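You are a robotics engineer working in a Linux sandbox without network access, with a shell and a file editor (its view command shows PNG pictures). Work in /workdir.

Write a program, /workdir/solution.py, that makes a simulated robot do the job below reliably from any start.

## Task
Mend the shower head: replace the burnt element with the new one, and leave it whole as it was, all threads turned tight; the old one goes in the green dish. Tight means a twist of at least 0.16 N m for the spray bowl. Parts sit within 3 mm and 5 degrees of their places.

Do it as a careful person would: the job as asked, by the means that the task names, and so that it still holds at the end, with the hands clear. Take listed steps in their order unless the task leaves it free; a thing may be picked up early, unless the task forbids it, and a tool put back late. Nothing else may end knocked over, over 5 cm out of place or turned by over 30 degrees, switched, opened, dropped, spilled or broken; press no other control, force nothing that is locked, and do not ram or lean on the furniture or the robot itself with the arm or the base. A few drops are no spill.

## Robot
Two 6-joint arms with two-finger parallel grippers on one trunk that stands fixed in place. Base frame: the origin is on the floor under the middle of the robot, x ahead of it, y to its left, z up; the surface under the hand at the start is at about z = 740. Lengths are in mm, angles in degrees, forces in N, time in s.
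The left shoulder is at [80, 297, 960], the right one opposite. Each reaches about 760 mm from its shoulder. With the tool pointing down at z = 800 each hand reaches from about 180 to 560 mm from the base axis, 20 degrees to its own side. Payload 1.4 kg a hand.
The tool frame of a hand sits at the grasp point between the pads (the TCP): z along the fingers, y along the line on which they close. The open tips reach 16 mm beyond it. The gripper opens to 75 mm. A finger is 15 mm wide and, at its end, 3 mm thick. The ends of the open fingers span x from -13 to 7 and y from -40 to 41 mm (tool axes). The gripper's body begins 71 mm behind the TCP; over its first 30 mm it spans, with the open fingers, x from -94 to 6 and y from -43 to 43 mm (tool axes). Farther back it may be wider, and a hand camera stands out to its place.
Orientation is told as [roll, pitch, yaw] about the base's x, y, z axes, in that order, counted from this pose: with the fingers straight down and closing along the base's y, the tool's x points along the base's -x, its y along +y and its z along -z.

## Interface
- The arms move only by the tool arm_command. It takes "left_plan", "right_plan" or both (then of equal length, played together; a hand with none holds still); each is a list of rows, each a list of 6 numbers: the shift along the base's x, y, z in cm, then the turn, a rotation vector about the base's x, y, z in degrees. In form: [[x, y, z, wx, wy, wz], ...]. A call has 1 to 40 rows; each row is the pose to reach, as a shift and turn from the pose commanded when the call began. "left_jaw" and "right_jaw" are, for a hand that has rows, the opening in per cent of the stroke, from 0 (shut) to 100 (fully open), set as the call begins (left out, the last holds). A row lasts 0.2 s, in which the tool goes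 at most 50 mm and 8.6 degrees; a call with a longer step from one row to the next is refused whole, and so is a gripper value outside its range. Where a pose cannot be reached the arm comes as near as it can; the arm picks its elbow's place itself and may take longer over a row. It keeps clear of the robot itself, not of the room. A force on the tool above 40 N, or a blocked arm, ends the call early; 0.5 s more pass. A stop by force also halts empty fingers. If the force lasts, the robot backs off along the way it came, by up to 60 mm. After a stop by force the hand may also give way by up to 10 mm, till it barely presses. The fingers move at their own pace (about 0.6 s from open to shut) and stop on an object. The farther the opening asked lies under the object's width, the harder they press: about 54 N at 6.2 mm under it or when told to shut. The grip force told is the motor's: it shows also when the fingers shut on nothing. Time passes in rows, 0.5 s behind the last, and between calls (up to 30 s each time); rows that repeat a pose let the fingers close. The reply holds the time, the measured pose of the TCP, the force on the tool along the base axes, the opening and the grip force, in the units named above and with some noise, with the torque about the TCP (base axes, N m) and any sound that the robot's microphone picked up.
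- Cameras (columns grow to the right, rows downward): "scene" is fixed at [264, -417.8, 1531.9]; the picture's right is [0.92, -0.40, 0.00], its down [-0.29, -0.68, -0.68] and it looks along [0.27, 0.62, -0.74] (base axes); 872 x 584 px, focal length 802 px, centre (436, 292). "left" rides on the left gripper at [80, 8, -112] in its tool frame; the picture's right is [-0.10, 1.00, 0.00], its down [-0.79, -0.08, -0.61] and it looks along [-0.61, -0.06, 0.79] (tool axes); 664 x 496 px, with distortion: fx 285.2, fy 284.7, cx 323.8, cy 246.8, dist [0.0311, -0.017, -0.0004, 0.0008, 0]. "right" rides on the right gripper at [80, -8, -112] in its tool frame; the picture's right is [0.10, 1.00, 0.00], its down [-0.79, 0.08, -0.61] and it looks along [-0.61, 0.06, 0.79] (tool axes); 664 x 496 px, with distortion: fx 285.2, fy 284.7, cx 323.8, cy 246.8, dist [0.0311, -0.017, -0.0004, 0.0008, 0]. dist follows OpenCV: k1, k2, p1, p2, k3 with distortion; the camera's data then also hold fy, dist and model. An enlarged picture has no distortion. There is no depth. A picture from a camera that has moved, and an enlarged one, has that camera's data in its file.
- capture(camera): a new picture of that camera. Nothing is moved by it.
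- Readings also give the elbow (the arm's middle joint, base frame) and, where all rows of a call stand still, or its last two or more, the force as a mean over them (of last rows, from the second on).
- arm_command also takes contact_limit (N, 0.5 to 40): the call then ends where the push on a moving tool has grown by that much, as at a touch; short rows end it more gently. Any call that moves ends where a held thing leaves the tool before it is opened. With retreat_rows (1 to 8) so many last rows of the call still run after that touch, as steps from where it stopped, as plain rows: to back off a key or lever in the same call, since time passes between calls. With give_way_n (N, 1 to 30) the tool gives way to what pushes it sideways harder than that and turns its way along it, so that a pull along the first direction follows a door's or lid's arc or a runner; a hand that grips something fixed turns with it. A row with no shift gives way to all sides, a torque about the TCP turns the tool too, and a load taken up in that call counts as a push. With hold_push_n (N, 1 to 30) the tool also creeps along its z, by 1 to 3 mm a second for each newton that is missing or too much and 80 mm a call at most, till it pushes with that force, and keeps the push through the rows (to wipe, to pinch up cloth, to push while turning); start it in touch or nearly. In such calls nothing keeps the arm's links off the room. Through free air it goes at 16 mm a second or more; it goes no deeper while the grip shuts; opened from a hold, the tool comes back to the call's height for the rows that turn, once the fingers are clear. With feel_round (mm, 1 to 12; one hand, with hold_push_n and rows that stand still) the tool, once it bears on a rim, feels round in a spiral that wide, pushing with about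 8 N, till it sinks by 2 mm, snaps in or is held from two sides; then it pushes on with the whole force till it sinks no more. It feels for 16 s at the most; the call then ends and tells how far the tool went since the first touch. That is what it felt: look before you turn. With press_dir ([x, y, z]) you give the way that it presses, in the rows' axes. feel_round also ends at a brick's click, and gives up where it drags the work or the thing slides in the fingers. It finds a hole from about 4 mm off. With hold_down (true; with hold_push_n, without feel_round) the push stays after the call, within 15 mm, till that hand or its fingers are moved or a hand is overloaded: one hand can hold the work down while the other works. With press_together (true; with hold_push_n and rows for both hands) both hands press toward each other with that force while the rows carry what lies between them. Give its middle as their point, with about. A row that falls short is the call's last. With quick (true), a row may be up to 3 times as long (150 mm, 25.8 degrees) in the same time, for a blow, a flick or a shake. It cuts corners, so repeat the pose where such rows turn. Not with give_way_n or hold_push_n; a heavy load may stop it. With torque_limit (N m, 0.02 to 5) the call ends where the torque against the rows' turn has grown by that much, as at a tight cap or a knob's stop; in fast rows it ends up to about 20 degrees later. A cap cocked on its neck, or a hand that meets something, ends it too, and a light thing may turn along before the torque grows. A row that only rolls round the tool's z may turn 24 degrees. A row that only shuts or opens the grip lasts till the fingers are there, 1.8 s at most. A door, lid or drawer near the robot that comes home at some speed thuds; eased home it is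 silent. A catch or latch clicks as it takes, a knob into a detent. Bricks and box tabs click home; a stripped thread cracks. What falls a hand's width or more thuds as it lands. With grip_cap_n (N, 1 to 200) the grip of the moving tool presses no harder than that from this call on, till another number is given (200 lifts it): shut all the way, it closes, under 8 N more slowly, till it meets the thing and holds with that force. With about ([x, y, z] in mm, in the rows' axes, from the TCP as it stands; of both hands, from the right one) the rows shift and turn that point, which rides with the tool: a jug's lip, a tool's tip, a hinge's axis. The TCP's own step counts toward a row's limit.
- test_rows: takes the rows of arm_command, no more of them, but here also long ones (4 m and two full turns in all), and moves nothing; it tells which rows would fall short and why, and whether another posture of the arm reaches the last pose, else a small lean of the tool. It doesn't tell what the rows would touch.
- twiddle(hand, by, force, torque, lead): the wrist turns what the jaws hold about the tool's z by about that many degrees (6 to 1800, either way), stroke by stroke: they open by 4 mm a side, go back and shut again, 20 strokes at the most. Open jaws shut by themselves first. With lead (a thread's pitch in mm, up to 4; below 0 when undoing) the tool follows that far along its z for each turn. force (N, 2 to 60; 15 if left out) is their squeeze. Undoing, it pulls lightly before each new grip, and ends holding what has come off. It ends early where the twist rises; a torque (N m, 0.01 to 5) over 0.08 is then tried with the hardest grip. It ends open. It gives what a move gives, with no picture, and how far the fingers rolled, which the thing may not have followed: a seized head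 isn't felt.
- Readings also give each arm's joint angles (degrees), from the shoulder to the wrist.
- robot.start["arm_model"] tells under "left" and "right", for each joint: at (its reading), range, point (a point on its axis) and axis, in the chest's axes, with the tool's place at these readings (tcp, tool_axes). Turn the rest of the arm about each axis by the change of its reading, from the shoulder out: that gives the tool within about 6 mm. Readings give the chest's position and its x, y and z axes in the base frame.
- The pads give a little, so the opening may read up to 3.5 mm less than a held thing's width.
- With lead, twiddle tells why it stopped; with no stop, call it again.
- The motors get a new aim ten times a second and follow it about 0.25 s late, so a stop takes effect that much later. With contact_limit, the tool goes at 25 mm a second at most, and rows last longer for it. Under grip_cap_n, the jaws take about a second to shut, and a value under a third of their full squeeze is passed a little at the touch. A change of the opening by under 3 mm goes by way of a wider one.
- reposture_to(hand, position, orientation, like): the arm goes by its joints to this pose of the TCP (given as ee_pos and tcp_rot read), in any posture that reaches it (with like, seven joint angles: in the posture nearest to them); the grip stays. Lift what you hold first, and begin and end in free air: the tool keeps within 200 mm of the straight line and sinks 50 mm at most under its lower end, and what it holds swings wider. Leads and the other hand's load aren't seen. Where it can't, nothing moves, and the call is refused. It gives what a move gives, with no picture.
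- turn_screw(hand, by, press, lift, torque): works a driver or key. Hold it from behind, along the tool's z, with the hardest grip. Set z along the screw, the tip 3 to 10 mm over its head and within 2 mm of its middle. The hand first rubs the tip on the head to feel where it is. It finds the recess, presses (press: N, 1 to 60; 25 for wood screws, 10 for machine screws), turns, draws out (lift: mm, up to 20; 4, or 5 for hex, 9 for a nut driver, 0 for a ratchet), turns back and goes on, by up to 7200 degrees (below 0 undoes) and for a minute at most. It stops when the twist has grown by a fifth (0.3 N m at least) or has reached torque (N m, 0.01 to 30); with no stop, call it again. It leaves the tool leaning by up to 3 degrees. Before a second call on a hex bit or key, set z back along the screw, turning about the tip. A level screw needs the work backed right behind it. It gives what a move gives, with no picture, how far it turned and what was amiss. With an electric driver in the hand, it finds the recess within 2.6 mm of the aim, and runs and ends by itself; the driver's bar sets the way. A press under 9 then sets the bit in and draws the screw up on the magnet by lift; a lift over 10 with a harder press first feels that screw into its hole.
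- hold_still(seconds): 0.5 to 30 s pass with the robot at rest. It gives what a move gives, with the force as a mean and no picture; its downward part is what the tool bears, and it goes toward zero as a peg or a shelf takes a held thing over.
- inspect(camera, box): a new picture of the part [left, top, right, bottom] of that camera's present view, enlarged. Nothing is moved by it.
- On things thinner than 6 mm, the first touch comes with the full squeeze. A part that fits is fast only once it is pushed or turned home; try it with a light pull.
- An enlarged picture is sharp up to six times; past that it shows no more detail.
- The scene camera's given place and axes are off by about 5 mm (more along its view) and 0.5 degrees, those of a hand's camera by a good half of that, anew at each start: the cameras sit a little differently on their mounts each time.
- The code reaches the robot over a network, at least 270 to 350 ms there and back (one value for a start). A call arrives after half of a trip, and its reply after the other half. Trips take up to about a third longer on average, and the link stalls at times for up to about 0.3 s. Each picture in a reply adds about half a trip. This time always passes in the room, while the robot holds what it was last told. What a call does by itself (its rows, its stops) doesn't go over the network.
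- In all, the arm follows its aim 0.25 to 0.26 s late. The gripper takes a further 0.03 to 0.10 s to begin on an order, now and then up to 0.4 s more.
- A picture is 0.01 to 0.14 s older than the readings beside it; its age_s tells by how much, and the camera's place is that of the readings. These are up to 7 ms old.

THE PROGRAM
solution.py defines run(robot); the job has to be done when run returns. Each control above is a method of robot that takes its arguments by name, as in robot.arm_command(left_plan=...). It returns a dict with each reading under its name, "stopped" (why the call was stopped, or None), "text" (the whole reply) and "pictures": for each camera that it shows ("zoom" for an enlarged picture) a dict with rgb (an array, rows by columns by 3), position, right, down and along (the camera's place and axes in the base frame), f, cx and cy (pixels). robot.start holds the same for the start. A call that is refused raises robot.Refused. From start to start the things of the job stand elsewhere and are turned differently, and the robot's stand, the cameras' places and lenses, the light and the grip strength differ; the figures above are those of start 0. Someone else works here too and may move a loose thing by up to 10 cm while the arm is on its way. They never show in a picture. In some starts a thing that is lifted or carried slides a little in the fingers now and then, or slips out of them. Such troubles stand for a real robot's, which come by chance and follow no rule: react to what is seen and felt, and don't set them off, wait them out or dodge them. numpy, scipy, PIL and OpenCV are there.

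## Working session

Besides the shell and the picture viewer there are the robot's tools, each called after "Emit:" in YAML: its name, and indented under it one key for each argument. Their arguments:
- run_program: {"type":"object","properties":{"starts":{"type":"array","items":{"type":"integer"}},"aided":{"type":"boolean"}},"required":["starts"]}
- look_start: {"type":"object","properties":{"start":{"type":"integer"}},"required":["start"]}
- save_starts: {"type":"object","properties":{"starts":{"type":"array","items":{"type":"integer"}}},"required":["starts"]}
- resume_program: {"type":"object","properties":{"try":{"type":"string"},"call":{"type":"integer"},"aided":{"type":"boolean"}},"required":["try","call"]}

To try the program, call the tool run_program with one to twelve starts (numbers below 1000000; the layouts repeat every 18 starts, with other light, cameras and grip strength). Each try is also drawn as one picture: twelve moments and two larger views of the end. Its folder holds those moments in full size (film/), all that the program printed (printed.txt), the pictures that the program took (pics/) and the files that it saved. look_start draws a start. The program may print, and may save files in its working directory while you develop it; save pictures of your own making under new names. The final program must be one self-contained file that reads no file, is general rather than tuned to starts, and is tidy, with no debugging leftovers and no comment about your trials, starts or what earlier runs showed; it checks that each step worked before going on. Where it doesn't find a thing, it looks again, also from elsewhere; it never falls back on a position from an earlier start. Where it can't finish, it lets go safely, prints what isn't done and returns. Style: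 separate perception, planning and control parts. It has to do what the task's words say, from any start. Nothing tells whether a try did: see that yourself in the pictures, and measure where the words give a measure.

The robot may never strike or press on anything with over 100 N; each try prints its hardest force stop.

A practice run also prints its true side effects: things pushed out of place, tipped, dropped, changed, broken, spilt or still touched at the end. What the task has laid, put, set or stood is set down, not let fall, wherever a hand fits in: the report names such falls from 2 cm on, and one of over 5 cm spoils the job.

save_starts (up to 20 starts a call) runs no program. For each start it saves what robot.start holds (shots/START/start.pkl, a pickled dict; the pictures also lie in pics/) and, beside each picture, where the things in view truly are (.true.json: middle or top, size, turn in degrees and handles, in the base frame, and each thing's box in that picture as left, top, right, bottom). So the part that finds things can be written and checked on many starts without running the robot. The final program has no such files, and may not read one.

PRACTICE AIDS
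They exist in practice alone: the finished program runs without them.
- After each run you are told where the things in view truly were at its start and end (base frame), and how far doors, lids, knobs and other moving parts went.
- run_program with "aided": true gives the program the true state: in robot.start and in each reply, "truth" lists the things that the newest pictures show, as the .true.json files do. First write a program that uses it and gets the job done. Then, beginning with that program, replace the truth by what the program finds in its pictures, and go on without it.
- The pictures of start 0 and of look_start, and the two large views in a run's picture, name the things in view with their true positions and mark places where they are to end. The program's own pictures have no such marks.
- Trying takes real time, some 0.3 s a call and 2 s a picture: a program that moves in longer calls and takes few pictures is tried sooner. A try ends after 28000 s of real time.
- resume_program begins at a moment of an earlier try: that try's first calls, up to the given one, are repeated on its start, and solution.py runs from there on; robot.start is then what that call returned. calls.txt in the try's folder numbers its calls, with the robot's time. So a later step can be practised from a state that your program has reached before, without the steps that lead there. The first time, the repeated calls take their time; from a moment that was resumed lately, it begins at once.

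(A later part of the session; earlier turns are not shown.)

```bash
cd /workdir; cat src/a_geometry.py src/b_models.py src/b_parts.py
```

```text
"""Mends the shower head: opens it, swaps the burnt element for the new one and closes it again.

The left hand does the work, guided by its own camera; the right hand holds the housing down.
Parts: geometry, models, perception, planning, control, the job. Units are mm, degrees and N.
"""
import copy
import itertools
from collections import namedtuple

import cv2
import numpy as np
from scipy.spatial import cKDTree
from scipy.spatial.transform import Rotation

# ======================================================================================
# Geometry
# ======================================================================================

X, Y, Z = np.eye(3)
FINGERS_DOWN = np.diag([-1.0, 1.0, -1.0])


def unit(v):
    v = np.asarray(v, float)
    return v / np.maximum(np.linalg.norm(v, axis=-1, keepdims=True), 1e-12)


def turn(vector):
    """Rotation matrix of a rotation vector given in degrees."""
    return Rotation.from_rotvec(np.radians(vector)).as_matrix()


def turn_vector(matrix):
    return np.degrees(Rotation.from_matrix(matrix).as_rotvec())


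def swing(a, b):
    """The smallest rotation that takes direction a to direction b."""
    return Rotation.align_vectors([unit(b)], [unit(a)])[0].as_matrix()


def angle_between(a, b):
    return float(np.degrees(np.arccos(np.clip(unit(a) @ unit(b), -1, 1))))


def heading(v):
    return float(np.degrees(np.arctan2(v[1], v[0])))


def wrap(angle, period=360.0):
    return (angle + period / 2) % period - period / 2


def flat(v):
    return np.asarray(v, float) * [1, 1, 0]


def attitude(yaw, lean=0.0, roll=0.0):
    """Tool axes: fingers lean from straight down towards the heading `yaw`, then roll."""
    return turn(Z * yaw) @ turn(-Y * lean) @ FINGERS_DOWN @ turn(Z * roll)


class Pose:
    """A rigid placement: axes R (columns) and origin p."""

    def __init__(self, p=(0, 0, 0), R=None):
        self.p = np.array(p, float)
        self.R = np.eye(3) if R is None else np.array(R, float)

    def __matmul__(self, other):
        return Pose(self.at(other.p), self.R @ other.R)

    def inverse(self):
        return Pose(-self.p @ self.R, self.R.T)

    def at(self, points):
        return np.asarray(points, float) @ self.R.T + self.p

    def local(self, points):
        return (np.asarray(points, float) - self.p) @ self.R

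    def shifted(self, d):
        return Pose(self.p + d, self.R)

    def turned(self, rotation, about=None):
        about = self.p if about is None else np.asarray(about, float)
        return Pose(about + rotation @ (self.p - about), rotation @ self.R)

    @property
    def axis(self):
        return self.R[:, 2]

    @property
    def yaw(self):
        return heading(self.R[:, 0])

    @property
    def tilt(self):
        return angle_between(self.axis, Z)

    @property
    def lying(self):
        return self.tilt > 50


# ======================================================================================
# Models: the shapes of the parts and of the hand
# ======================================================================================

ANY, INWARD, OUTWARD, ABOVE, BELOW = (0, 0), (-1, 0), (1, 0), (0, 1), (0, -1)


def ring(r, h, lighter=ANY, y=0.0):
    """A circular edge; `lighter` is the side on which it looks lighter."""
    return r, h, lighter, y


def wall(r0, h0, r1, h1, lighter=ANY, y=0.0):
    """A round wall, of which the two sides of the outline show."""
    return r0, h0, r1, h1, lighter, y


class Shape:
    """A round part, in its own frame: origin at the middle of its foot, z along its axis.

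    profile: its cut as (radius, height) corners, which hides what lies behind it.
    lines: straight edges, as (one end, other end, direction of the lighter side).
    """

    def __init__(self, profile=(), rings=(), walls=(), lines=()):
        self.profile = np.array(profile, float).reshape(-1, 2)
        self.rings, self.walls = list(rings), list(walls)
        self.lines = np.array(lines, float).reshape(-1, 3, 3)
        self.radius, self.height = self.profile.max(0) if len(self.profile) else (0.0, 0.0)

    def extended(self, rings=(), walls=(), lines=()):
        return Shape(self.profile, self.rings + list(rings), self.walls + list(walls), [*self.lines, *lines])

    def topped(self, other, height):
        """This part with another one on it."""
        return Shape([*self.profile, *(other.profile + [0, height])],
                     self.rings + [(r, h + height, *rest) for r, h, *rest in other.rings],
                     self.walls + [(r0, h0 + height, r1, h1 + height, *rest) for r0, h0, r1, h1, *rest in other.walls])

    def edges(self, eye, step):
        """Point, tangent and lighter side along all edges, as seen from `eye` (part's frame)."""
        found = []
        for r, h, (out, up), y in self.rings:
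            a = np.linspace(0, 2 * np.pi, max(20, int(2 * np.pi * r / step)), endpoint=False)
            radial = np.stack([np.cos(a), np.sin(a), 0 * a], 1)
            found.append((r * radial + [0, y, h], np.cross(Z, radial), out * radial + up * Z))
        lines = list(self.lines)
        for r0, h0, r1, h1, (out, _), y in self.walls:
            away = np.hypot(eye[0], eye[1] - y)
            cosine = (r0 + (r1 - r0) * (eye[2] - h0) / (h1 - h0)) / max(away, 1e-6)
            if abs(cosine) < 0.98:
                for side in (-1, 1):
                    a = np.arctan2(eye[1] - y, eye[0]) + side * np.arccos(cosine)
                    radial = np.array([np.cos(a), np.sin(a), 0])
                    lines.append((r0 * radial + [0, y, h0], r1 * radial + [0, y, h1], out * radial))
        for a, b, lighter in lines:
            n = max(3, int(np.linalg.norm(b - a) / step))
            points = a + np.outer((np.arange(n) + 0.5) / n, b - a)
            found.append((points, np.tile(unit(b - a), (n, 1)), np.tile(lighter, (n, 1))))
        return [np.concatenate(column) for column in zip(*found)]

    def hides(self, eye, points, grow=0.0):
        """Which points this part hides from `eye` (both in the part's frame)."""
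        ray = points - eye
        end = 1 - 2.0 / np.linalg.norm(ray, axis=1)
        hidden = np.zeros(len(points), bool)
        profile = self.profile + [grow - 0.15, 0]
        with np.errstate(divide="ignore", invalid="ignore"):
            for (r0, h0), (r1, h1) in zip(profile[:-1], profile[1:]):
                if h0 == h1:
                    t = (h0 - eye[2]) / ray[:, 2]
                    r = np.linalg.norm(eye[:2] + t[:, None] * ray[:, :2], axis=1)
                    hidden |= (t > 0) & (t < end) & (r >= min(r0, r1) - grow) & (r <= max(r0, r1))
                    continue
                slope = (r1 - r0) / (h1 - h0)
                r_eye, r_ray = r0 + slope * (eye[2] - h0), slope * ray[:, 2]
                a = ray[:, 0] ** 2 + ray[:, 1] ** 2 - r_ray ** 2
                b = ray[:, :2] @ eye[:2] - r_eye * r_ray
                root = np.sqrt(b * b - a * (eye[:2] @ eye[:2] - r_eye ** 2))
                for t in ((-b - root) / a, (-b + root) / a):
                    h = eye[2] + t * ray[:, 2]
                    hidden |= (t > 0) & (t < end) & (h >= min(h0, h1) - grow) & (h <= max(h0, h1) + grow)
        return hidden


BOARD_TOP = 752.0
WORK_AREA = np.array([[230.0, -480.0], [730.0, 680.0]])
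BOARD_SPAN = np.array([[-110.0, -360.0], [230.0, 360.0]])   # from the housing; x along its handle

CRADLE = [(30, 51, 14), (30, -51, 14), (-59, 0, 14), (92, 0, 32)]   # its blocks: x, y and radius

RIM, FLOOR, SOCKET_TOP = 45.0, 30.0, 39.0                   # heights in the housing
PIN_OFFSET, PIN_LENGTH, HOLE_RADIUS = 9.0, 8.0, 2.5
ELEMENT_SEAT = SOCKET_TOP - PIN_LENGTH
THREAD_PITCH, THREAD_LENGTH = 3.0, 7.5
FINGERTIP = 16.0                                            # beyond the tool's origin
FACE, BOWL_SEAT = 55.2, 36.0                                # the bowl's face; its foot when tight

HOUSING = Shape(
    [(0, 0), (52, 0), (52, RIM), (46.8, RIM), (46.8, FLOOR), (23.4, FLOOR), (23.4, SOCKET_TOP), (0, SOCKET_TOP)],
    rings=[ring(52, RIM, INWARD), ring(46.8, RIM, OUTWARD), ring(52, 30.2, ABOVE), ring(53.1, 26.8, (1, -1)),
           ring(23.4, SOCKET_TOP), ring(23.4, FLOOR, OUTWARD)],
    walls=[wall(52, 30.2, 52, RIM, INWARD), wall(23.4, FLOOR, 23.4, SOCKET_TOP, OUTWARD)])
HOUSING_SIDE = HOUSING.extended(rings=[ring(52, 0, ABOVE)], walls=[wall(52, 2, 52, 26, INWARD)])

CHAMBER = Shape([(0, 0), (27, 0), (27, 56), (0, 56)],
                rings=[ring(27, 0), ring(24.5, 0, OUTWARD), ring(27, 56), ring(7, 56, OUTWARD)],
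                walls=[wall(27, 0, 27, 56)])

ELEMENT = Shape([(0, 8), (16, 8), (16, 13), (14, 13), (14, 38), (16, 38), (16, 49), (0, 49)],
                rings=[ring(16, 8), ring(16, 13), ring(16, 38), ring(15.9, 49)],
                walls=[wall(16, 8, 16, 13), wall(14, 15, 14, 37), wall(16, 38, 16, 48.5)])

BOWL = Shape([(0, 0), (56, 0), (56, 13), (47.2, 51), (47.2, FACE), (16.2, FACE), (16.2, 72), (0, 72)],
             rings=[ring(56, 0), ring(47.2, FACE), ring(44, FACE, OUTWARD), ring(16.2, FACE, OUTWARD),
                    ring(16.3, 72)],
             walls=[wall(56, 0, 56, 13, INWARD), wall(56, 13, 47, 51, INWARD), wall(16.4, FACE, 16.4, 72, OUTWARD)])
NOZZLES = np.array([turn(Z * 360 * k / n) @ [r, 0, FACE]
                    for r, n in ((23, 24), (29, 30), (35, 36), (40, 42)) for k in range(n)])
NOZZLE_PERIOD = 60.0


def finger_outline(width):
    """The edges of both fingers against what lies behind them, in the tool frame."""
    lines = []
    for side in (-1, 1):
        def at(x, thickness, z):
            return x, side * (width / 2 + thickness), z
        lines += [(at(6, 0.4, 14.9), at(6, 1.8, 14.9), Z),
                  (at(6, 3.4, 13), at(6, 6.8, -6), side * Y),
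                  (at(6, 8.8, -14), at(6, 18.85, -38), side * Y),
                  (at(-11.8, 0.2, 8), at(-38.3, 1.8, -22), -side * Y)]
    return Shape(lines=lines)


def hand_hulls(width):
    """Convex hulls (tool frame) of what the hand's own camera sees of the hand."""
    tip = [(7, -1, 16), (7, 3.5, 16), (-7, -1, 17), (7, 8.5, -10), (-29, -1, -10), (7, -1, -10)]
    root = [(7, 8.5, -10), (-29, -1, -10), (7, -1, -10), (7, 27, -50), (7, 27, -70), (7, -1, -70), (-80, -1, -52)]
    hulls = [(np.array(part) + [0, width / 2, 0]) * [1, side, 1] for part in (tip, root) for side in (-1, 1)]
    return hulls + [np.array(list(itertools.product((-94, 7), (-60, 60), (-60, -100))), float)]
```

```bash
cd /workdir; cat src/c_view.py src/d_find.py
```

```text
# ======================================================================================
# Perception
# ======================================================================================

MAP_BORDER = 300


def camera_of(picture):
    u, _, vt = np.linalg.svd(np.stack([picture["right"], picture["down"], picture["along"]], 1))
    return Pose(picture["position"], u @ vt)


class View:
    """One picture without distortion, with its camera. `hulls` are bodies that block the sight."""

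    def __init__(self, picture, hulls=(), camera=None):
        rgb = np.ascontiguousarray(picture["rgb"])
        self.f = float(picture["f"])
        self.centre = np.array([picture["cx"], picture["cy"]], float) - 0.5
        if picture.get("dist") is not None:
            lens = np.array([[self.f, 0, self.centre[0]], [0, picture["fy"], self.centre[1]], [0, 0, 1]])
            plain = lens.copy()
            plain[1, 1] = self.f
            rgb = cv2.undistort(rgb, lens, np.asarray(picture["dist"], float), None, plain)
        self.camera = camera or camera_of(picture)
        self.rgb = rgb
        self.size = np.array(rgb.shape[1::-1])
        self.tone = np.log(cv2.GaussianBlur(rgb.astype(np.float32), (0, 0), 0.9) + 25)
        self.maps = {}
        self.blocked = np.zeros(rgb.shape[:2], np.uint8)
        for hull in hulls:
            outline = cv2.convexHull(np.clip(self.project(hull), -2e4, 2e4).astype(np.int32))
            cv2.fillConvexPoly(self.blocked, outline, 1)

    def project(self, points):
        q = self.camera.local(points)
        return self.centre + self.f * q[..., :2] / np.maximum(q[..., 2:], 1.0)

    def rays(self, pixels):
        q = (np.asarray(pixels, float) - self.centre) / self.f
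        return unit(np.concatenate([q, np.ones_like(q[..., :1])], -1) @ self.camera.R.T)

    def on_plane(self, pixels, point, normal=Z):
        """Where the rays of these pixels meet a plane."""
        rays = self.rays(pixels)
        return self.camera.p + rays * (((point - self.camera.p) @ normal) / (rays @ normal))[..., None]

    def scale(self, point):
        """Pixels per mm at a point."""
        return self.f / max(self.camera.local(point)[2], 1.0)

    def shows(self, pixels, border=2):
        inside = np.all((pixels >= border) & (pixels < self.size - 1 - border), axis=-1)
        at = np.clip(np.round(pixels), 0, self.size - 1).astype(int)
        return inside & (self.blocked[at[..., 1], at[..., 0]] == 0)

    @staticmethod
    def sample(image, pixels):
        grid = np.asarray(pixels, np.float32).reshape(len(pixels), -1, 2)
        values = cv2.remap(image, grid, None, cv2.INTER_LINEAR, borderMode=cv2.BORDER_REPLICATE)
        return values.reshape(np.shape(pixels)[:-1] + image.shape[2:])


class Fit:
    """A pose found in a picture, and the share of the model's edges that were met there."""

    def __init__(self, pose, share=0.0, count=0):
        self.pose, self.share, self.count = pose, share, count


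def visible_edges(view, shape, pose, others=(), clip=True):
    """The part's edge points that should show (in its frame) with their pixels and normals.

    Where the lighter side is known (`signed`), the normal points to it.
    """
    eye = pose.local(view.camera.p)
    points, tangents, lighter = shape.edges(eye, max(6.0 / view.scale(pose.p), 0.5))
    world = pose.at(points)
    keep = ~shape.hides(eye, points)
    for other, place in others:
        keep &= ~other.hides(place.local(view.camera.p), place.local(world), grow=1.0)
    pixels = view.project(world)
    normals = unit(view.project(pose.at(points + 0.1 * tangents)) - pixels)[:, ::-1] * [1, -1]
    side = np.sum((view.project(pose.at(points + 0.1 * lighter)) - pixels) * normals, 1)
    normals[side < 0] *= -1
    if clip:
        keep &= view.shows(pixels)
    return points[keep], pixels[keep], normals[keep], np.any(lighter != 0, 1)[keep]


def nearest_edges(view, pixels, normals, signed, reach):
    """For each point: the offset (px) along its normal to the likeliest edge, and its contrast."""
    steps = np.arange(-int(reach) - 3, int(reach) + 4)
    across = normals[:, ::-1] * [1, -1]
    grid = (pixels[:, None, None] + steps[None, :, None, None] * normals[:, None, None]
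            + np.array([-2, 0, 2])[None, None, :, None] * across[:, None, None])
    line = view.sample(view.tone, grid).mean(2)
    change = line[:, 2:] - line[:, :-2]
    rise = np.linalg.norm(change, axis=2)
    before, here, after = rise[:, :-2], rise[:, 1:-1], rise[:, 2:]
    offsets = steps[2:-2]
    merit = np.sqrt(np.minimum(here, 0.5)) * np.exp(-(offsets / (reach + 1.0)) ** 2)
    merit *= (here >= before) & (here > after) & (~signed[:, None] | (change[:, 1:-1].sum(2) > 0))
    rows, best = np.arange(len(pixels)), merit.argmax(1)
    a, b, c = before[rows, best], here[rows, best], after[rows, best]
    between = np.clip(0.5 * (a - c) / np.minimum(a - 2 * b + c, -1e-6), -0.5, 0.5)
    return offsets[best] + between, b * (merit[rows, best] > 0)


def solve_pose(view, pose, points, targets, normals, trust, spread, prior, sway):
    """Moves the pose so that its points meet their target pixels, along the given normals.

    sway: how far the position (mm), the tilt and the spin (degrees) may lie from `prior`.
    Returns the pose and what each point misses by (px).
    """
    stiffness = 1.0 / np.array([sway[0]] * 3 + [sway[1], sway[1], sway[2]]) ** 2
    middle = Z * points[:, 2].mean()
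    for _ in range(3):
        world = pose.at(points)
        miss = np.sum((targets - view.project(world)) * normals, 1)
        q = view.camera.local(world)
        pull = np.column_stack([normals, -np.sum(normals * q[:, :2], 1) / q[:, 2]]) * (view.f / q[:, 2:])
        pull = pull @ view.camera.R.T @ pose.R
        slope = np.hstack([pull, np.radians(np.cross(points - middle, pull))])
        weight = trust / (1 + (miss / spread) ** 2) ** 2 / 4.0
        drift = np.r_[pose.local(prior.at(middle)) - middle, turn_vector(pose.R.T @ prior.R)]
        step = np.linalg.solve(slope.T @ (slope * weight[:, None]) + np.diag(stiffness),
                               slope.T @ (weight * miss) + stiffness * drift)
        pose = pose.turned(turn(pose.R @ step[3:]), pose.at(middle)).shifted(pose.R @ step[:3])
    return pose, np.sum((targets - view.project(pose.at(points))) * normals, 1)


def refine(view, shape, pose, others=(), reach=3.0, prior=None, sway=(20.0, 5.0, 0.01)):
    """Moves the pose, which may be `reach` mm off, till the model's edges lie on the picture's."""
    prior = prior or pose
    scale = view.scale(pose.at(Z * shape.height / 2))
    fit = Fit(pose)
    for span in np.geomspace(max(reach * scale, 3.0), 2.5, 6):
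        points, pixels, normals, signed = visible_edges(view, shape, pose, others)
        if len(points) < 12:
            return Fit(pose)
        offsets, contrast = nearest_edges(view, pixels, normals, signed, span)
        trust = np.clip((contrast - 0.025) / 0.1, 0, 1)
        pose, miss = solve_pose(view, pose, points, pixels + offsets[:, None] * normals, normals,
                                trust, 0.3 * span, prior, sway)
        met = trust * (np.abs(miss) < max(1.0, 0.3 * scale))
        fit = Fit(pose, float(met.mean()), float(met.sum()))
    return fit


def edge_maps(view, shrink):
    """How strongly an edge shows at or next to each pixel, for 16 directions of its lighter side."""
    tone = cv2.resize(view.tone, None, fx=1 / shrink, fy=1 / shrink, interpolation=cv2.INTER_AREA)
    gx, gy = (cv2.Sobel(tone, cv2.CV_32F, *order) / 4 for order in ((1, 0), (0, 1)))
    xx, xy, yy = (gx * gx).sum(2), (gx * gy).sum(2), (gy * gy).sum(2)
    strength = np.clip((np.sqrt(xx + yy) - 0.03) / 0.2, 0, 1)
    strength *= 1 - cv2.resize(view.blocked, tone.shape[1::-1], interpolation=cv2.INTER_NEAREST)
    direction = 0.5 * np.arctan2(2 * xy, xx - yy)
    gx, gy = gx.sum(2), gy.sum(2)
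    maps = []
    for a in np.arange(16) * np.pi / 8:
        match = strength * np.cos(direction - a) ** 8 * (gx * np.cos(a) + gy * np.sin(a) > 0)
        match = cv2.GaussianBlur(cv2.dilate(match.astype(np.float32), np.ones((3, 3))), (0, 0), 0.8)
        maps.append(match - 0.5 * cv2.blur(match, (15, 15)))
    return maps + [np.maximum(maps[k], maps[k - 8]) for k in range(16)]


def search(view, shape, guesses, reach, others=(), keep=4, detail=45):
    """Slides the outline of each guessed pose over the picture; returns the best scores and poses.

    detail: the part's radius in pixels, at most, when the picture is shrunk for this.
    """
    centre = guesses[0].at(Z * shape.height / 2)
    shrink = max(1.0, round(2 * view.scale(centre) * max(shape.radius, 20) / detail) / 2)
    n = int(np.clip(reach * view.scale(centre) / shrink, 2, MAP_BORDER / 2))
    if shrink not in view.maps:
        view.maps[shrink] = [np.pad(m, MAP_BORDER) for m in edge_maps(view, shrink)]
    found = []
    for guess in guesses:
        _, pixels, normals, signed = visible_edges(view, shape, guess, others, clip=False)
        cells = np.round((pixels + 0.5) / shrink - 0.5).astype(int) + MAP_BORDER - n
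        bins = np.round(np.arctan2(normals[:, 1], normals[:, 0]) * 8 / np.pi).astype(int) % 16 + 16 * ~signed
        score = np.zeros((2 * n + 1, 2 * n + 1), np.float32)
        for (x, y), k in zip(cells, bins):
            window = view.maps[shrink][k][max(y, 0):y + 2 * n + 1, max(x, 0):x + 2 * n + 1]
            if min(x, y) >= 0 and window.shape == score.shape:
                score += window
        score /= max(len(cells), 20)
        middle = guess.at(Z * shape.height / 2)
        for _ in range(2):
            y, x = np.unravel_index(score.argmax(), score.shape)
            ray = view.rays(view.project(middle) + shrink * np.array([x - n, y - n]))
            found.append((float(score[y, x]), guess.turned(swing(middle - view.camera.p, ray), view.camera.p)))
            score[max(y - 4, 0):y + 5, max(x - 4, 0):x + 5] = -1
    return sorted(found, key=lambda item: -item[0])[:keep]


def locate(view, shape, guess, reach, others=(), sway=(20.0, 5.0, 0.01)):
    """Finds a part that lies within `reach` mm of the guess."""
    sight = unit(guess.at(Z * shape.height / 2) - view.camera.p)
    depths = np.linspace(-1, 1, 5) * min(reach, 15.0)
    starts = search(view, shape, [guess.shifted(sight * d) for d in depths], reach, others)
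    fits = [refine(view, shape, start, others, 3.0, guess, sway) for _, start in starts]
    best = max(fits, key=lambda fit: fit.count)
    return refine(view, shape, best.pose, others, 1.5, guess, sway)


def dark_spots(view, size):
    """Pixel centres of small dark spots, about `size` pixels across."""
    grey = cv2.GaussianBlur(view.rgb.astype(np.float32).mean(2), (0, 0), 0.6)
    kernel = cv2.getStructuringElement(cv2.MORPH_ELLIPSE, (int(size * 1.2) * 2 + 3,) * 2)
    ground = cv2.morphologyEx(grey, cv2.MORPH_CLOSE, kernel)
    depth = (ground - grey) / (ground + 10)
    count, labels, stats, _ = cv2.connectedComponentsWithStats((depth > 0.18).astype(np.uint8))
    rows, columns = np.indices(grey.shape)
    mass, x, y = (np.bincount(labels.ravel(), (depth * term).ravel(), count) for term in (1, columns, rows))
    fits = (stats[:, 4] > 0.12 * size ** 2) & (stats[:, 2:4].max(1) < 2.2 * size + 2)
    spots = np.column_stack([x, y])[fits] / mass[fits, None]
    return spots[view.shows(spots)]


def fit_nozzles(view, pose):
    """Sharpens a bowl's pose, its spin included (up to the pattern's period), on its nozzles."""
    scale = view.scale(pose.at(Z * FACE))
    spots = dark_spots(view, 2.2 * scale)
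    if len(spots) < 25:
        return Fit(pose)
    tree = cKDTree(spots)
    on_face = pose.local(view.on_plane(spots, pose.at(Z * FACE), pose.axis))
    on_face = on_face[np.abs(np.hypot(on_face[:, 0], on_face[:, 1]) - 32) < 14, :2]
    pattern = cKDTree(NOZZLES[:, :2])
    shifts = np.array(list(itertools.product(np.linspace(-2.4, 2.4, 7), repeat=2)))
    trials = []
    for spin in np.arange(-0.5, 0.5, 1 / 40) * NOZZLE_PERIOD:
        gaps = pattern.query((on_face - shifts[:, None]) @ turn(Z * spin)[:2, :2])[0]
        score = np.exp(-gaps ** 2 / 1.5).sum(1)
        trials.append((score.max(), spin, shifts[score.argmax()]))
    best = Fit(pose)
    for _, spin, shift in sorted(trials, key=lambda trial: -trial[0])[:4]:
        trial = pose @ Pose([*shift, 0], turn(Z * spin))
        open_ = view.shows(view.project(trial.at(NOZZLES))) & ~BOWL.hides(trial.local(view.camera.p), NOZZLES, 0.5)
        points = NOZZLES[open_]
        if len(points) < 25:
            continue
        for spread in (1.0, 0.7, 0.4, 0.25):
            nearest = spots[tree.query(view.project(trial.at(points)))[1]]
            trial, miss = solve_pose(view, trial, np.repeat(points, 2, 0), np.repeat(nearest, 2, 0),
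                                     np.tile(np.eye(2), (len(points), 1)), 1.0, spread * scale, trial, (20, 10, 10))
        met = np.linalg.norm(miss.reshape(-1, 2), axis=1) < max(0.25 * scale, 0.6)
        if met.sum() > best.count:
            best = Fit(trial, float(met.mean()), float(met.sum()))
    return best


def fit_pins(view, pose):
    """Gives an element's pose the spin (up to half a turn) at which its brass pins show."""
    rgb = cv2.GaussianBlur(view.rgb.astype(np.float32), (0, 0), 0.9)
    brass = np.clip(((rgb[..., 1] - rgb[..., 2]) / (rgb[..., 1] + 8) - 0.5) / 0.12, -1, 1)
    eye = pose.local(view.camera.p)
    across = unit(np.cross(Z, eye))
    pin = np.array([across * x + Z * h for h in np.arange(-0.1, PIN_LENGTH, 0.2) for x in np.arange(-1.9, 2, 0.2)
                    if abs(x) < 1.2 + 0.4 * h])
    best = Fit(pose)
    for spin in np.arange(-90, 90, 1.0):
        points = np.concatenate([pin + turn(Z * spin) @ Y * y for y in (-PIN_OFFSET, PIN_OFFSET)])
        pixels = view.project(pose.at(points))
        votes = view.sample(brass, pixels) * (view.shows(pixels) & ~ELEMENT.hides(eye, points))
        if votes.sum() > max(best.count, 25):
            best = Fit(pose @ Pose(R=turn(Z * spin)), votes.sum() / np.abs(votes).sum(), votes.sum())
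    return best


def fit_holes(view, pose):
    """Gives the housing's pose the spin, within 14 degrees, at which the socket's two holes show."""
    span = np.arange(-4.4, 4.5, 0.2)
    patch = np.array([[x, y, SOCKET_TOP] for x in span for y in span if np.hypot(x, y) < 4.4])
    inside = np.hypot(patch[:, 0], patch[:, 1]) < HOLE_RADIUS

    def contrast(spin, y):
        tone = view.sample(view.tone, view.project(pose.at(patch + turn(Z * spin) @ Y * y)))
        unlike = np.minimum(np.linalg.norm(tone - np.median(tone[~inside], 0), axis=1), 0.5)
        return unlike[inside].mean() - unlike[~inside].mean()
    spin = max(np.arange(-14, 14.1, 0.5), key=lambda spin: contrast(spin, PIN_OFFSET) + contrast(spin, -PIN_OFFSET))
    return pose @ Pose(R=turn(Z * spin))


def is_blue(tone):
    return (tone[..., 2] - tone[..., 0] > 0.38) & (tone[..., 2] - tone[..., 1] > 0.12)


def is_red(tone):
    warm, yellow = tone[..., 0] - tone[..., 1], tone[..., 1] - tone[..., 2]
    return (warm > 0.42) & (warm - yellow > 0.32)


def is_dull(tone):
    return np.ptp(tone, axis=-1) < 0.5


def is_green(tone):
    return (tone[..., 1] - tone[..., 0] > 0.08) & (2 * tone[..., 1] - tone[..., 0] - tone[..., 2] > 0.33)


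def is_wood(tone):
    return (tone[..., 0] - tone[..., 2] > 0.45) & (tone[..., 1] - tone[..., 2] > 0.25) & (tone[..., 0] > 4.7)


def patches(view, colour, height, least):
    """Middles of the patches of a colour (over `least` mm square), laid at a height; largest first."""
    mask = (colour(view.tone) & (view.blocked == 0)).astype(np.uint8)
    _, _, stats, middles = cv2.connectedComponentsWithStats(cv2.morphologyEx(mask, cv2.MORPH_OPEN, np.ones((2, 2))))
    found = []
    for pixels, middle in zip(stats[1:, 4], middles[1:]):
        if view.rays(middle)[2] < -0.05:
            point = view.on_plane(middle, Z * height)
            area = pixels / view.scale(point) ** 2
            if area > least and np.all((point[:2] > WORK_AREA[0]) & (point[:2] < WORK_AREA[1])):
                found.append((area, point))
    return [point for _, point in sorted(found, key=lambda item: -item[0])]


def at_height(view, pose, shape, height):
    """Slides a pose along the line of sight till its middle lies at a height."""
    middle = pose.at(Z * shape.height / 2)
    return pose.shifted(view.on_plane(view.project(middle), Z * height) - middle)


def find_handle(view, bowl):
    """The heading of the white handle under the screwed-on bowl, or None."""
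    headings = np.arange(0, 360, 2.0)
    plumb = Pose(bowl.p, swing(Z, bowl.axis))
    white = np.median(view.sample(view.tone, view.project(plumb.at(0.95 * NOZZLES + Z * 2.8))), 0)

    def whiteness(across):
        strip = np.array([[r, y, 22 - BOWL_SEAT] for r in np.arange(66, 110, 4) for y in across], float)
        points = np.concatenate([strip @ turn(Z * a).T for a in headings])
        pixels, eye = view.project(plumb.at(points)), plumb.local(view.camera.p)
        seen = view.shows(pixels) & ~BOWL.hides(eye, points, 4)
        seen &= ~HOUSING.hides(eye + Z * BOWL_SEAT, points + Z * BOWL_SEAT, 4)
        tone = view.sample(view.tone, pixels) - white
        return (seen & (tone.min(1) > -0.4) & (np.ptp(tone, axis=1) < 0.25)).reshape(len(headings), -1).mean(1)

    score = whiteness((-5, 0, 5)) - whiteness((-32, 32))
    if score.max() < 0.35:
        return None
    offsets = wrap(headings - headings[score.argmax()])
    near = (np.abs(offsets) < 16) & (score > 0)
    return headings[score.argmax()] + np.average(offsets[near], weights=score[near])


def find_dish(view, near, reach):
    """Fits the dish (origin on its floor) within `reach` of a point, by its rim: its floor may gleam."""
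    cell, border = 2.0, 44
    span = np.arange(-reach - border * cell, reach + border * cell + 1, cell)
    square = np.stack(np.meshgrid(*[np.arange(-border, border + 1) * cell] * 2), -1)
    patterns = {}
    for yaw in np.arange(0, 90, 5.0):
        beyond = np.linalg.norm(np.maximum(np.abs(square @ turn(Z * yaw)[:2, :2]) - 40, 0), axis=-1) - 13
        rim, around = np.abs(beyond) < 2.5, np.abs(beyond - 9) < 5
        patterns[yaw] = (rim / rim.sum() - 0.5 * around / around.sum()).astype(np.float32)
    best = Fit(None)
    for rise in np.arange(-24, 25, 4.0) if view.scale(near) > 1.2 else [0.0]:
        plane = np.stack(np.broadcast_arrays(near[0] + span, near[1] + span[:, None], BOARD_TOP + 20 + rise), -1)
        pixels = view.project(plane)
        green = view.shows(pixels) & (view.camera.local(plane)[..., 2] > 20) & is_green(view.sample(view.tone, pixels))
        for yaw, pattern in patterns.items():
            score = cv2.matchTemplate(green.astype(np.float32), pattern, cv2.TM_CCORR)
            row, column = np.unravel_index(score.argmax(), score.shape)
            if score.max() > best.share:
                best = Fit(Pose([*plane[row + border, column + border, :2], BOARD_TOP + 4], turn(Z * yaw)), score.max())
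    return best


def dish_filled(view, dish):
    """Whether something dark that isn't green lies in the dish."""
    span = np.arange(-46, 47, 2.0)
    tone = view.sample(view.tone, view.project(dish.at([[x, y, 16] for x in span for y in span])))
    return np.mean((tone[:, 0] > tone[:, 1] - 0.03) & (tone[:, 1] < 4.9)) > 0.06


def resting_poses(shape, spot, step):
    """The ways in which a part can stand or lie on a spot."""
    lying = [turn(Z * angle) @ turn(Y * 90) for angle in np.arange(0, 360, step)]
    return [Pose(spot)] + [Pose(spot + Z * shape.radius - R @ Z * shape.height / 2, R) for R in lying]


def top_shows(view, shape, pose, colour):
    """Whether the top end of a part has a colour."""
    radius, height = shape.profile[-2]
    points = [[0, 0, height - 8]] + [turn(Z * a) @ [radius / 2, 0, height - 4] for a in (0, 90, 180, 270)]
    return colour(view.sample(view.tone, view.project(pose.at(points)))).mean() > 0.5


def likely_spots(view, shape, colour, spots):
    """Where on the board a part seems to stand or lie in a wide picture, likeliest first."""
    found = []
    for spot in spots:
        if view.camera.local(spot)[2] > 100 and view.shows(view.project(spot)):
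            for score, pose in search(view, shape, resting_poses(shape, spot, 20), 45, keep=3, detail=20):
                middle = at_height(view, pose, shape, spot[2] + shape.height / 2).at(Z * shape.height / 2)
                if top_shows(view, shape, pose, colour):
                    found.append((score, middle - Z * shape.height / 2))
    found.sort(key=lambda item: -item[0])
    return [spot for k, (_, spot) in enumerate(found)
            if all(np.linalg.norm(spot - better) > shape.radius for _, better in found[:k])]


def fit_resting(view, shape, colour, spot):
    """Fits a part that stands or lies about a spot, in an enlarged picture."""
    fits = [Fit(Pose(spot))]
    for _, start in search(view, shape, resting_poses(shape, spot, 12), 30, keep=8, detail=25):
        fit = refine(view, shape, start, reach=4.0, sway=(20.0, 15.0, 0.01))
        if top_shows(view, shape, fit.pose, colour):
            fits.append(fit)
    return max(fits, key=lambda fit: fit.share * fit.count)
```

```bash
cd /workdir; cat src/e_plan.py src/f_control.py
```

```text
# ======================================================================================
# Planning
# ======================================================================================

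ARM_BASES = {"left": np.array([60.0, 300.0, 960.0]), "right": np.array([60.0, -300.0, 960.0])}
UPPER_ARM, FOREARM = 264.0, 252.2
PAD = np.array([0.0, 0.0, 8.0])        # the point of the tool frame that goes onto a part's axis


def bearing(side, point):
    return heading(np.asarray(point) - ARM_BASES[side])


def tool_yaw(side, tool):
    """The heading of a tool pose, within half a turn of the arm's own."""
    return bearing(side, tool.p) + wrap(heading(tool.R[:, 1]) - 90 - bearing(side, tool.p))


def joint_margin(side, tool):
    """How far the arm stays from its nearest limit (mm of reach or degrees of a wrist joint)."""
    wrist = tool.at([-43.9, 0, -166.3])
    out = unit(flat(wrist - ARM_BASES[side]))
    across = np.cross(Z, out)
    pointing = unit(tool.axis - (tool.axis @ across) * across)
    span = wrist - 73.7 * pointing - ARM_BASES[side] - 20 * out
    length = min(np.linalg.norm(span), UPPER_ARM + FOREARM - 0.01)
    bend = np.arccos(np.clip((FOREARM ** 2 + length ** 2 - UPPER_ARM ** 2) / (2 * FOREARM * length), -1, 1))
    pitch = np.degrees(np.arctan2(span[2], span @ out) - bend - np.arctan2(pointing[2], pointing @ out)) - 14.15
    sideways = np.degrees(np.arcsin(tool.axis @ across))
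    roll = angle_between(across - (across @ tool.axis) * tool.axis, tool.R[:, 1])
    return min(UPPER_ARM + FOREARM - np.linalg.norm(span), span @ out - 90,
               84 - abs(wrap(pitch)), 88 - abs(sideways), 118 - roll)


def grasp_pose(point, yaw, lean, roll=0.0):
    """The tool pose that has the pads at a point."""
    axes = attitude(yaw, lean, roll)
    return Pose(point - axes @ PAD, axes)


class Body:
    """The hand and its load as upright pegs: a point of the tool frame, a radius and a depth."""

    def __init__(self, width, load=None, grip=None):
        finger = [(0, 2, 11, 7), (-10, 4, -10, 16), (-5, 13, -50, 15), (-45, 13, -50, 18), (-78, 10, -60, 16)]
        balls = [(x, side * (width / 2 + y), z, r) for x, y, z, r in finger for side in (-1, 1)]
        balls += [(87, 0, -121, 24), (40, 0, -121, 12), (-20, 0, -100, 36), (-65, 0, -100, 36), (-44, 0, -166, 45)]
        self.balls = np.array(balls, float)
        self.load, self.grip = load, grip

    def pegs(self, tool):
        """Rows of x, y, lowest z and radius."""
        radii = self.balls[:, 3]
        pegs = np.column_stack([tool.at(self.balls[:, :3]) - np.outer(radii, Z), radii])
        if self.load:
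            pegs = np.vstack([pegs, load_pegs(self.load, tool @ self.grip)])
        return pegs


def load_pegs(shape, pose):
    droop = shape.radius * np.hypot(*pose.axis[:2])
    return np.array([[*(pose.at(Z * h) - Z * droop), shape.radius] for h in (0, shape.height)])


class Obstacles:
    """What stands on the board, as upright posts (x, y, top, radius), and the card behind it."""

    def __init__(self, posts=(), board=None):
        self.posts = np.array(posts, float).reshape(-1, 4)
        self.board = board

    def gaps(self, pegs):
        """Sideways and upward gaps between each peg and each post."""
        apart = np.linalg.norm(pegs[:, None, :2] - self.posts[:, :2], axis=2)
        return apart - pegs[:, None, 3] - self.posts[:, 3], pegs[:, None, 2] - self.posts[:, 2]

    def clearance(self, pegs):
        room = np.maximum(*self.gaps(pegs)).min(initial=100.0)
        if self.board:
            room = min(room, (BOARD_SPAN[1, 0] + 15 - self.board.local(pegs[:, :3])[:, 0] - pegs[:, 3]).min())
        return room

    def lift(self, pegs, margin):
        """How far the pegs must rise to keep the margin from the board and from all posts."""
        sideways, upward = self.gaps(pegs)
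        return margin - min(upward[sideways < margin + 10].min(initial=1e3), pegs[:, 2].min() - BOARD_TOP)


def between(side, start, goal, fractions):
    """Poses on the way from start to goal, swinging round the arm's base."""
    base = ARM_BASES[side]
    polar = np.array([[bearing(side, pose.p), np.linalg.norm(flat(pose.p - base)), pose.p[2] - base[2],
                       tool_yaw(side, pose)] for pose in (start, goal)])
    first, last = (turn(-Z * yaw) @ pose.R for yaw, pose in zip(polar[:, 3], (start, goal)))
    rest = turn_vector(last @ first.T)
    poses = []
    for f in fractions:
        angle, radius, height, yaw = polar[0] + f * (polar[1] - polar[0])
        poses.append(Pose(base + turn(Z * angle) @ [radius, 0, height], turn(Z * yaw) @ turn(f * rest) @ first))
    return poses


def relieved(side, tool):
    """The tool pose, leaning outward as far as the arm needs it."""
    if joint_margin(side, tool) > 10:
        return tool
    across = np.cross(unit(flat(tool.p - ARM_BASES[side])), Z)
    lean = max(range(0, 41, 4), key=lambda a: min(joint_margin(side, tool.turned(turn(across * a))), 10) - a / 8)
    return tool.turned(turn(across * lean))


def raised(poses, body, obstacles, margin):
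    """Poses of a way, lifted into one hump over the obstacles."""
    needed = np.array([pose.p[2] + max(obstacles.lift(body.pegs(pose), margin), 0) for pose in poses])
    steps = np.arange(len(poses))
    sloped = (needed - 14.0 * np.maximum(np.abs(steps[:, None] - steps) - 1, 0)).max(1)
    heights = np.maximum(sloped, np.minimum(np.maximum.accumulate(needed), np.maximum.accumulate(needed[::-1])[::-1]))
    return [pose.shifted(Z * (z - pose.p[2])) for pose, z in zip(poses, heights)]


def route(side, start, goal, body, obstacles, margin):
    """A low way over the obstacles: straight up, across and straight down, as needed."""
    sweep = np.linalg.norm(flat(goal.p - start.p)) + 2.5 * np.linalg.norm(turn_vector(goal.R @ start.R.T))
    poses = raised(between(side, start, goal, np.linspace(0, 1, int(sweep / 12) + 2)), body, obstacles, margin)
    return raised([relieved(side, pose) for pose in poses], body, obstacles, margin) + [goal]


def paced(start, poses, step, angle):
    """Poses along a way at an even pace: at most `step` mm and `angle` degrees apart."""
    way = [start] + list(poses)
    turns = [turn_vector(b.R @ a.R.T) for a, b in zip(way, way[1:])]
    costs = [max(np.linalg.norm(b.p - a.p) / step, np.linalg.norm(w) / angle, 1e-6)
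             for a, b, w in zip(way, way[1:], turns)]
    marks = np.r_[0, np.cumsum(costs)]
    result = []
    for mark in np.linspace(0, marks[-1], int(np.ceil(marks[-1])) + 1)[1:]:
        k = min(np.searchsorted(marks, mark) - 1, len(costs) - 1)
        f = (mark - marks[k]) / costs[k]
        result.append(Pose(way[k].p + f * (way[k + 1].p - way[k].p), turn(f * turns[k]) @ way[k].R))
    return result


def ease(side, poses, body, obstacles):
    """A merit of a set of tool poses: negative if one is out of reach or touches something."""
    reach = min(joint_margin(side, pose) for pose in poses) - 6
    room = min(obstacles.clearance(body.pegs(pose)) for pose in poses) - 4
    return min(reach, room) if min(reach, room) < 0 else np.sqrt(min(reach, 40)) + np.sqrt(min(room, 25))


def yaws_around(side, point, spread=115):
    return bearing(side, point) + np.arange(-spread, spread + 1, 5.0)


# ======================================================================================
# Control
# ======================================================================================

FULL_OPENING = 75.0
BRISK, STEADY, GENTLE = (30.0, 7.0), (16.0, 5.0), (6.0, 3.0)      # mm and degrees a row
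HOP = 12.0


class Trouble(Exception):
    """A step that didn't work."""


class Lost(Trouble):
    """A part is no longer where it was expected, in the hand or on the board."""


class Rig:
    """The link to the robot, with its latest readings."""

    def __init__(self, robot):
        self.robot = robot
        self.readings = dict(robot.start)
        self.sounds = ""
        self.wide = {name: View(picture) for name, picture in robot.start["pictures"].items()}

    def call(self, control, **arguments):
        try:
            reply = getattr(self.robot, control)(**arguments)
        except self.robot.Refused as refusal:
            raise Trouble(f"{control} was refused: {refusal}") from refusal
        self.readings.update(reply)
        self.sounds += "".join(line for line in reply["text"].splitlines() if line.startswith("heard"))
        return reply

    def listen(self):
        """What was heard since the last listening."""
        sounds, self.sounds = self.sounds, ""
        return sounds

    def picture(self, name, point=None, radius=None):
        """A camera's whole picture, or an enlarged one of a ball (in the camera's frame)."""
        if point is None:
            return self.call("capture", camera=name)["pictures"][name]
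        wide, depth = self.wide[name], max(point[2], 40.0)
        half = wide.size / 2 * np.clip(2 * wide.f * radius / depth / wide.size[1], 1 / 6, 1)
        middle = np.clip(wide.centre + wide.f * point[:2] / depth, half, wide.size - half)
        box = [int(round(edge)) for edge in (*(middle - half), *(middle + half))]
        return self.call("inspect", camera=name, box=box)["pictures"]["zoom"]


class SceneCamera:
    """The fixed camera; `offset` makes it agree with the left hand."""

    def __init__(self, rig):
        self.rig = rig
        self.offset = np.zeros(3)

    def look(self, point=None, radius=None):
        local = None if point is None else self.rig.wide["scene"].camera.local(point - self.offset)
        picture = self.rig.picture("scene", local, radius)
        return View(picture, camera=camera_of(picture).shifted(self.offset))


class Hand:
    """One arm with its gripper and camera.

    The joints read a few degrees off, so poses are levelled by `tilt`, which is taken from
    upright parts that the camera sees, and the camera's place is set right on the fingers.
    """

    def __init__(self, rig, side):
        self.rig, self.side = rig, side
        self.tilt = np.eye(3)
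        self.eye = self.mount = self.pose.inverse() @ rig.wide[side].camera
        self.load = self.grip = None

    def reading(self, name):
        return self.rig.readings[f"{self.side}_{name}"]

    @property
    def pose(self):
        axes = Rotation.from_euler("xyz", self.reading("tcp_rot"), degrees=True).as_matrix()
        return Pose(self.reading("ee_pos"), self.tilt @ axes @ FINGERS_DOWN)

    @property
    def yaw(self):
        """The heading of the fingers, counted the way that the wrist can turn."""
        return tool_yaw(self.side, self.pose)

    @property
    def width(self):
        return float(self.reading("width"))

    @property
    def held(self):
        return self.pose @ self.grip

    @property
    def body(self):
        return Body(self.width, self.load and self.load.shape, self.grip)

    def look(self, point=None, radius=None, masked=True):
        local = None if point is None else (self.pose @ self.eye).local(point)
        picture = self.rig.picture(self.side, local, radius)
        tool = camera_of(picture) @ self.mount.inverse()
        self.rig.readings[f"{self.side}_ee_pos"] = tool.p
        self.rig.readings[f"{self.side}_tcp_rot"] = Rotation.from_matrix(tool.R @ FINGERS_DOWN).as_euler("xyz", True)
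        hulls = [self.pose.at(hull) for hull in hand_hulls(self.width)] if masked else []
        return View(picture, hulls, self.pose @ self.eye)

    def calibrate(self):
        """Finds where the camera really sits, from the outline of the open fingers."""
        view = self.look(self.pose.at(Z * -12), 50, masked=False)
        fit = locate(view, finger_outline(FULL_OPENING), self.pose, 8, sway=(4, 0.05, 0.05))
        if fit.share > 0.6:
            self.eye = fit.pose.inverse() @ view.camera
        return fit.share > 0.6

    def level(self, upright, *others):
        """Takes a part that stands upright as the plumb line; returns the poses set right."""
        correction = swing(upright.axis, Z)
        self.tilt = correction @ self.tilt
        return [pose.turned(correction, self.pose.p) for pose in (upright, *others)]

    def play(self, poses, origin=None, **options):
        """Plays poses as rows, counted from `origin` (the present pose). Returns why it stopped."""
        origin = origin or self.pose
        for first in range(0, len(poses), 40):
            rows = [[*map(float, (pose.p - origin.p) / 10), *map(float, turn_vector(pose.R @ origin.R.T))]
                    for pose in poses[first:first + 40]]
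            reply = self.rig.call("arm_command", **{f"{self.side}_plan": rows}, **options)
            if reply["stopped"]:
                return reply["stopped"]
            origin = poses[first:first + 40][-1]
        return None

    def follow(self, *legs, pace=STEADY, origin=None, opening=None, **options):
        """Goes along legs, each a list of poses, at an even pace and comes to rest."""
        if opening is not None:
            options[f"{self.side}_jaw"] = float(np.clip(100 * opening / FULL_OPENING, 0, 100))
        rows = [origin or self.pose]
        for leg in legs:
            rows += paced(rows[-1], leg, *pace)
        stop = self.play(rows[1:] + rows[-1:], origin, **options)
        if self.load and self.width < self.load.width - 8:
            part, self.load = self.load, None
            part.lose(self.held)
            raise Lost(f"the {part.name} slipped out of the fingers")
        return stop

    def hop(self, goal, *before, pace=GENTLE, **options):
        """Goes to a pose nearby, always with the same descent: the joints' friction then acts alike."""
        up = HOP * unit(Z - 0.25 * unit(flat(goal.p - ARM_BASES[self.side])))
        start = before[-1][-1] if before else self.pose
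        rise = [start.shifted(Z * max(goal.p[2] + up[2] - start.p[2], 0))]
        descent = [[goal.shifted(up * share)] for share in (1, 0.55, 0.25, 0.1, 0)]
        return self.follow(*before, rise, *descent, pace=pace, **options)

    def shift(self, offset, pace=GENTLE, **options):
        return self.follow([self.pose.shifted(offset)], pace=pace, **options)

    def travel(self, goal, obstacles, margin=25.0, pace=BRISK, opening=None):
        """Goes to a pose over whatever stands in the way."""
        body = self.body if opening is None else Body(max(opening, self.width))
        stop = self.follow(route(self.side, self.pose, goal, body, obstacles, margin), pace=pace, opening=opening)
        if np.linalg.norm(self.pose.p - goal.p) > 30:
            raise Trouble(f"the {self.side} hand didn't get to its goal ({stop or 'out of reach'})")

    def turn_along(self, way, rise, **options):
        """Turns the hand round a knob along a rehearsed way, rising meanwhile."""
        poses = []
        for f in np.linspace(0, len(way) - 1, 40):
            k = min(int(f), len(way) - 2)
            a, b = way[k], way[k + 1]
            axes = turn((f - k) * turn_vector(b.R @ a.R.T)) @ a.R
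            pad = a.at(PAD) + (f - k) * (b.at(PAD) - a.at(PAD)) + Z * rise * f / (len(way) - 1)
            poses.append(Pose(pad - axes @ PAD, axes))
        return self.follow(poses[1:], origin=poses[0], **options)

    def holding(self, place):
        """The tool pose that has the load at a pose."""
        return place @ self.grip.inverse()

    def standing_on(self, spot, yaw):
        """The load's pose when it stands on a spot, with the hand at a yaw."""
        return Pose(spot, turn(Z * (yaw - self.yaw)) @ swing(self.held.axis, Z) @ self.held.R)

    def lying_on(self, spot, yaw):
        axes = turn(Z * (yaw - self.yaw)) @ swing(self.held.axis, flat(self.held.axis)) @ self.held.R
        return Pose(spot + Z * self.load.shape.radius - axes @ Z * self.load.shape.height / 2, axes)

    def open(self, opening):
        self.load = None
        self.follow([self.pose], opening=opening)

    def close(self, force):
        self.follow([self.pose], opening=0, grip_cap_n=float(force))

    def press(self, force, seconds=1.0, **options):
        """Creeps straight down till the tool pushes with a force."""
        return self.play([self.pose] * int(seconds * 5), hold_push_n=float(force), press_dir=[0, 0, -1], **options)
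```

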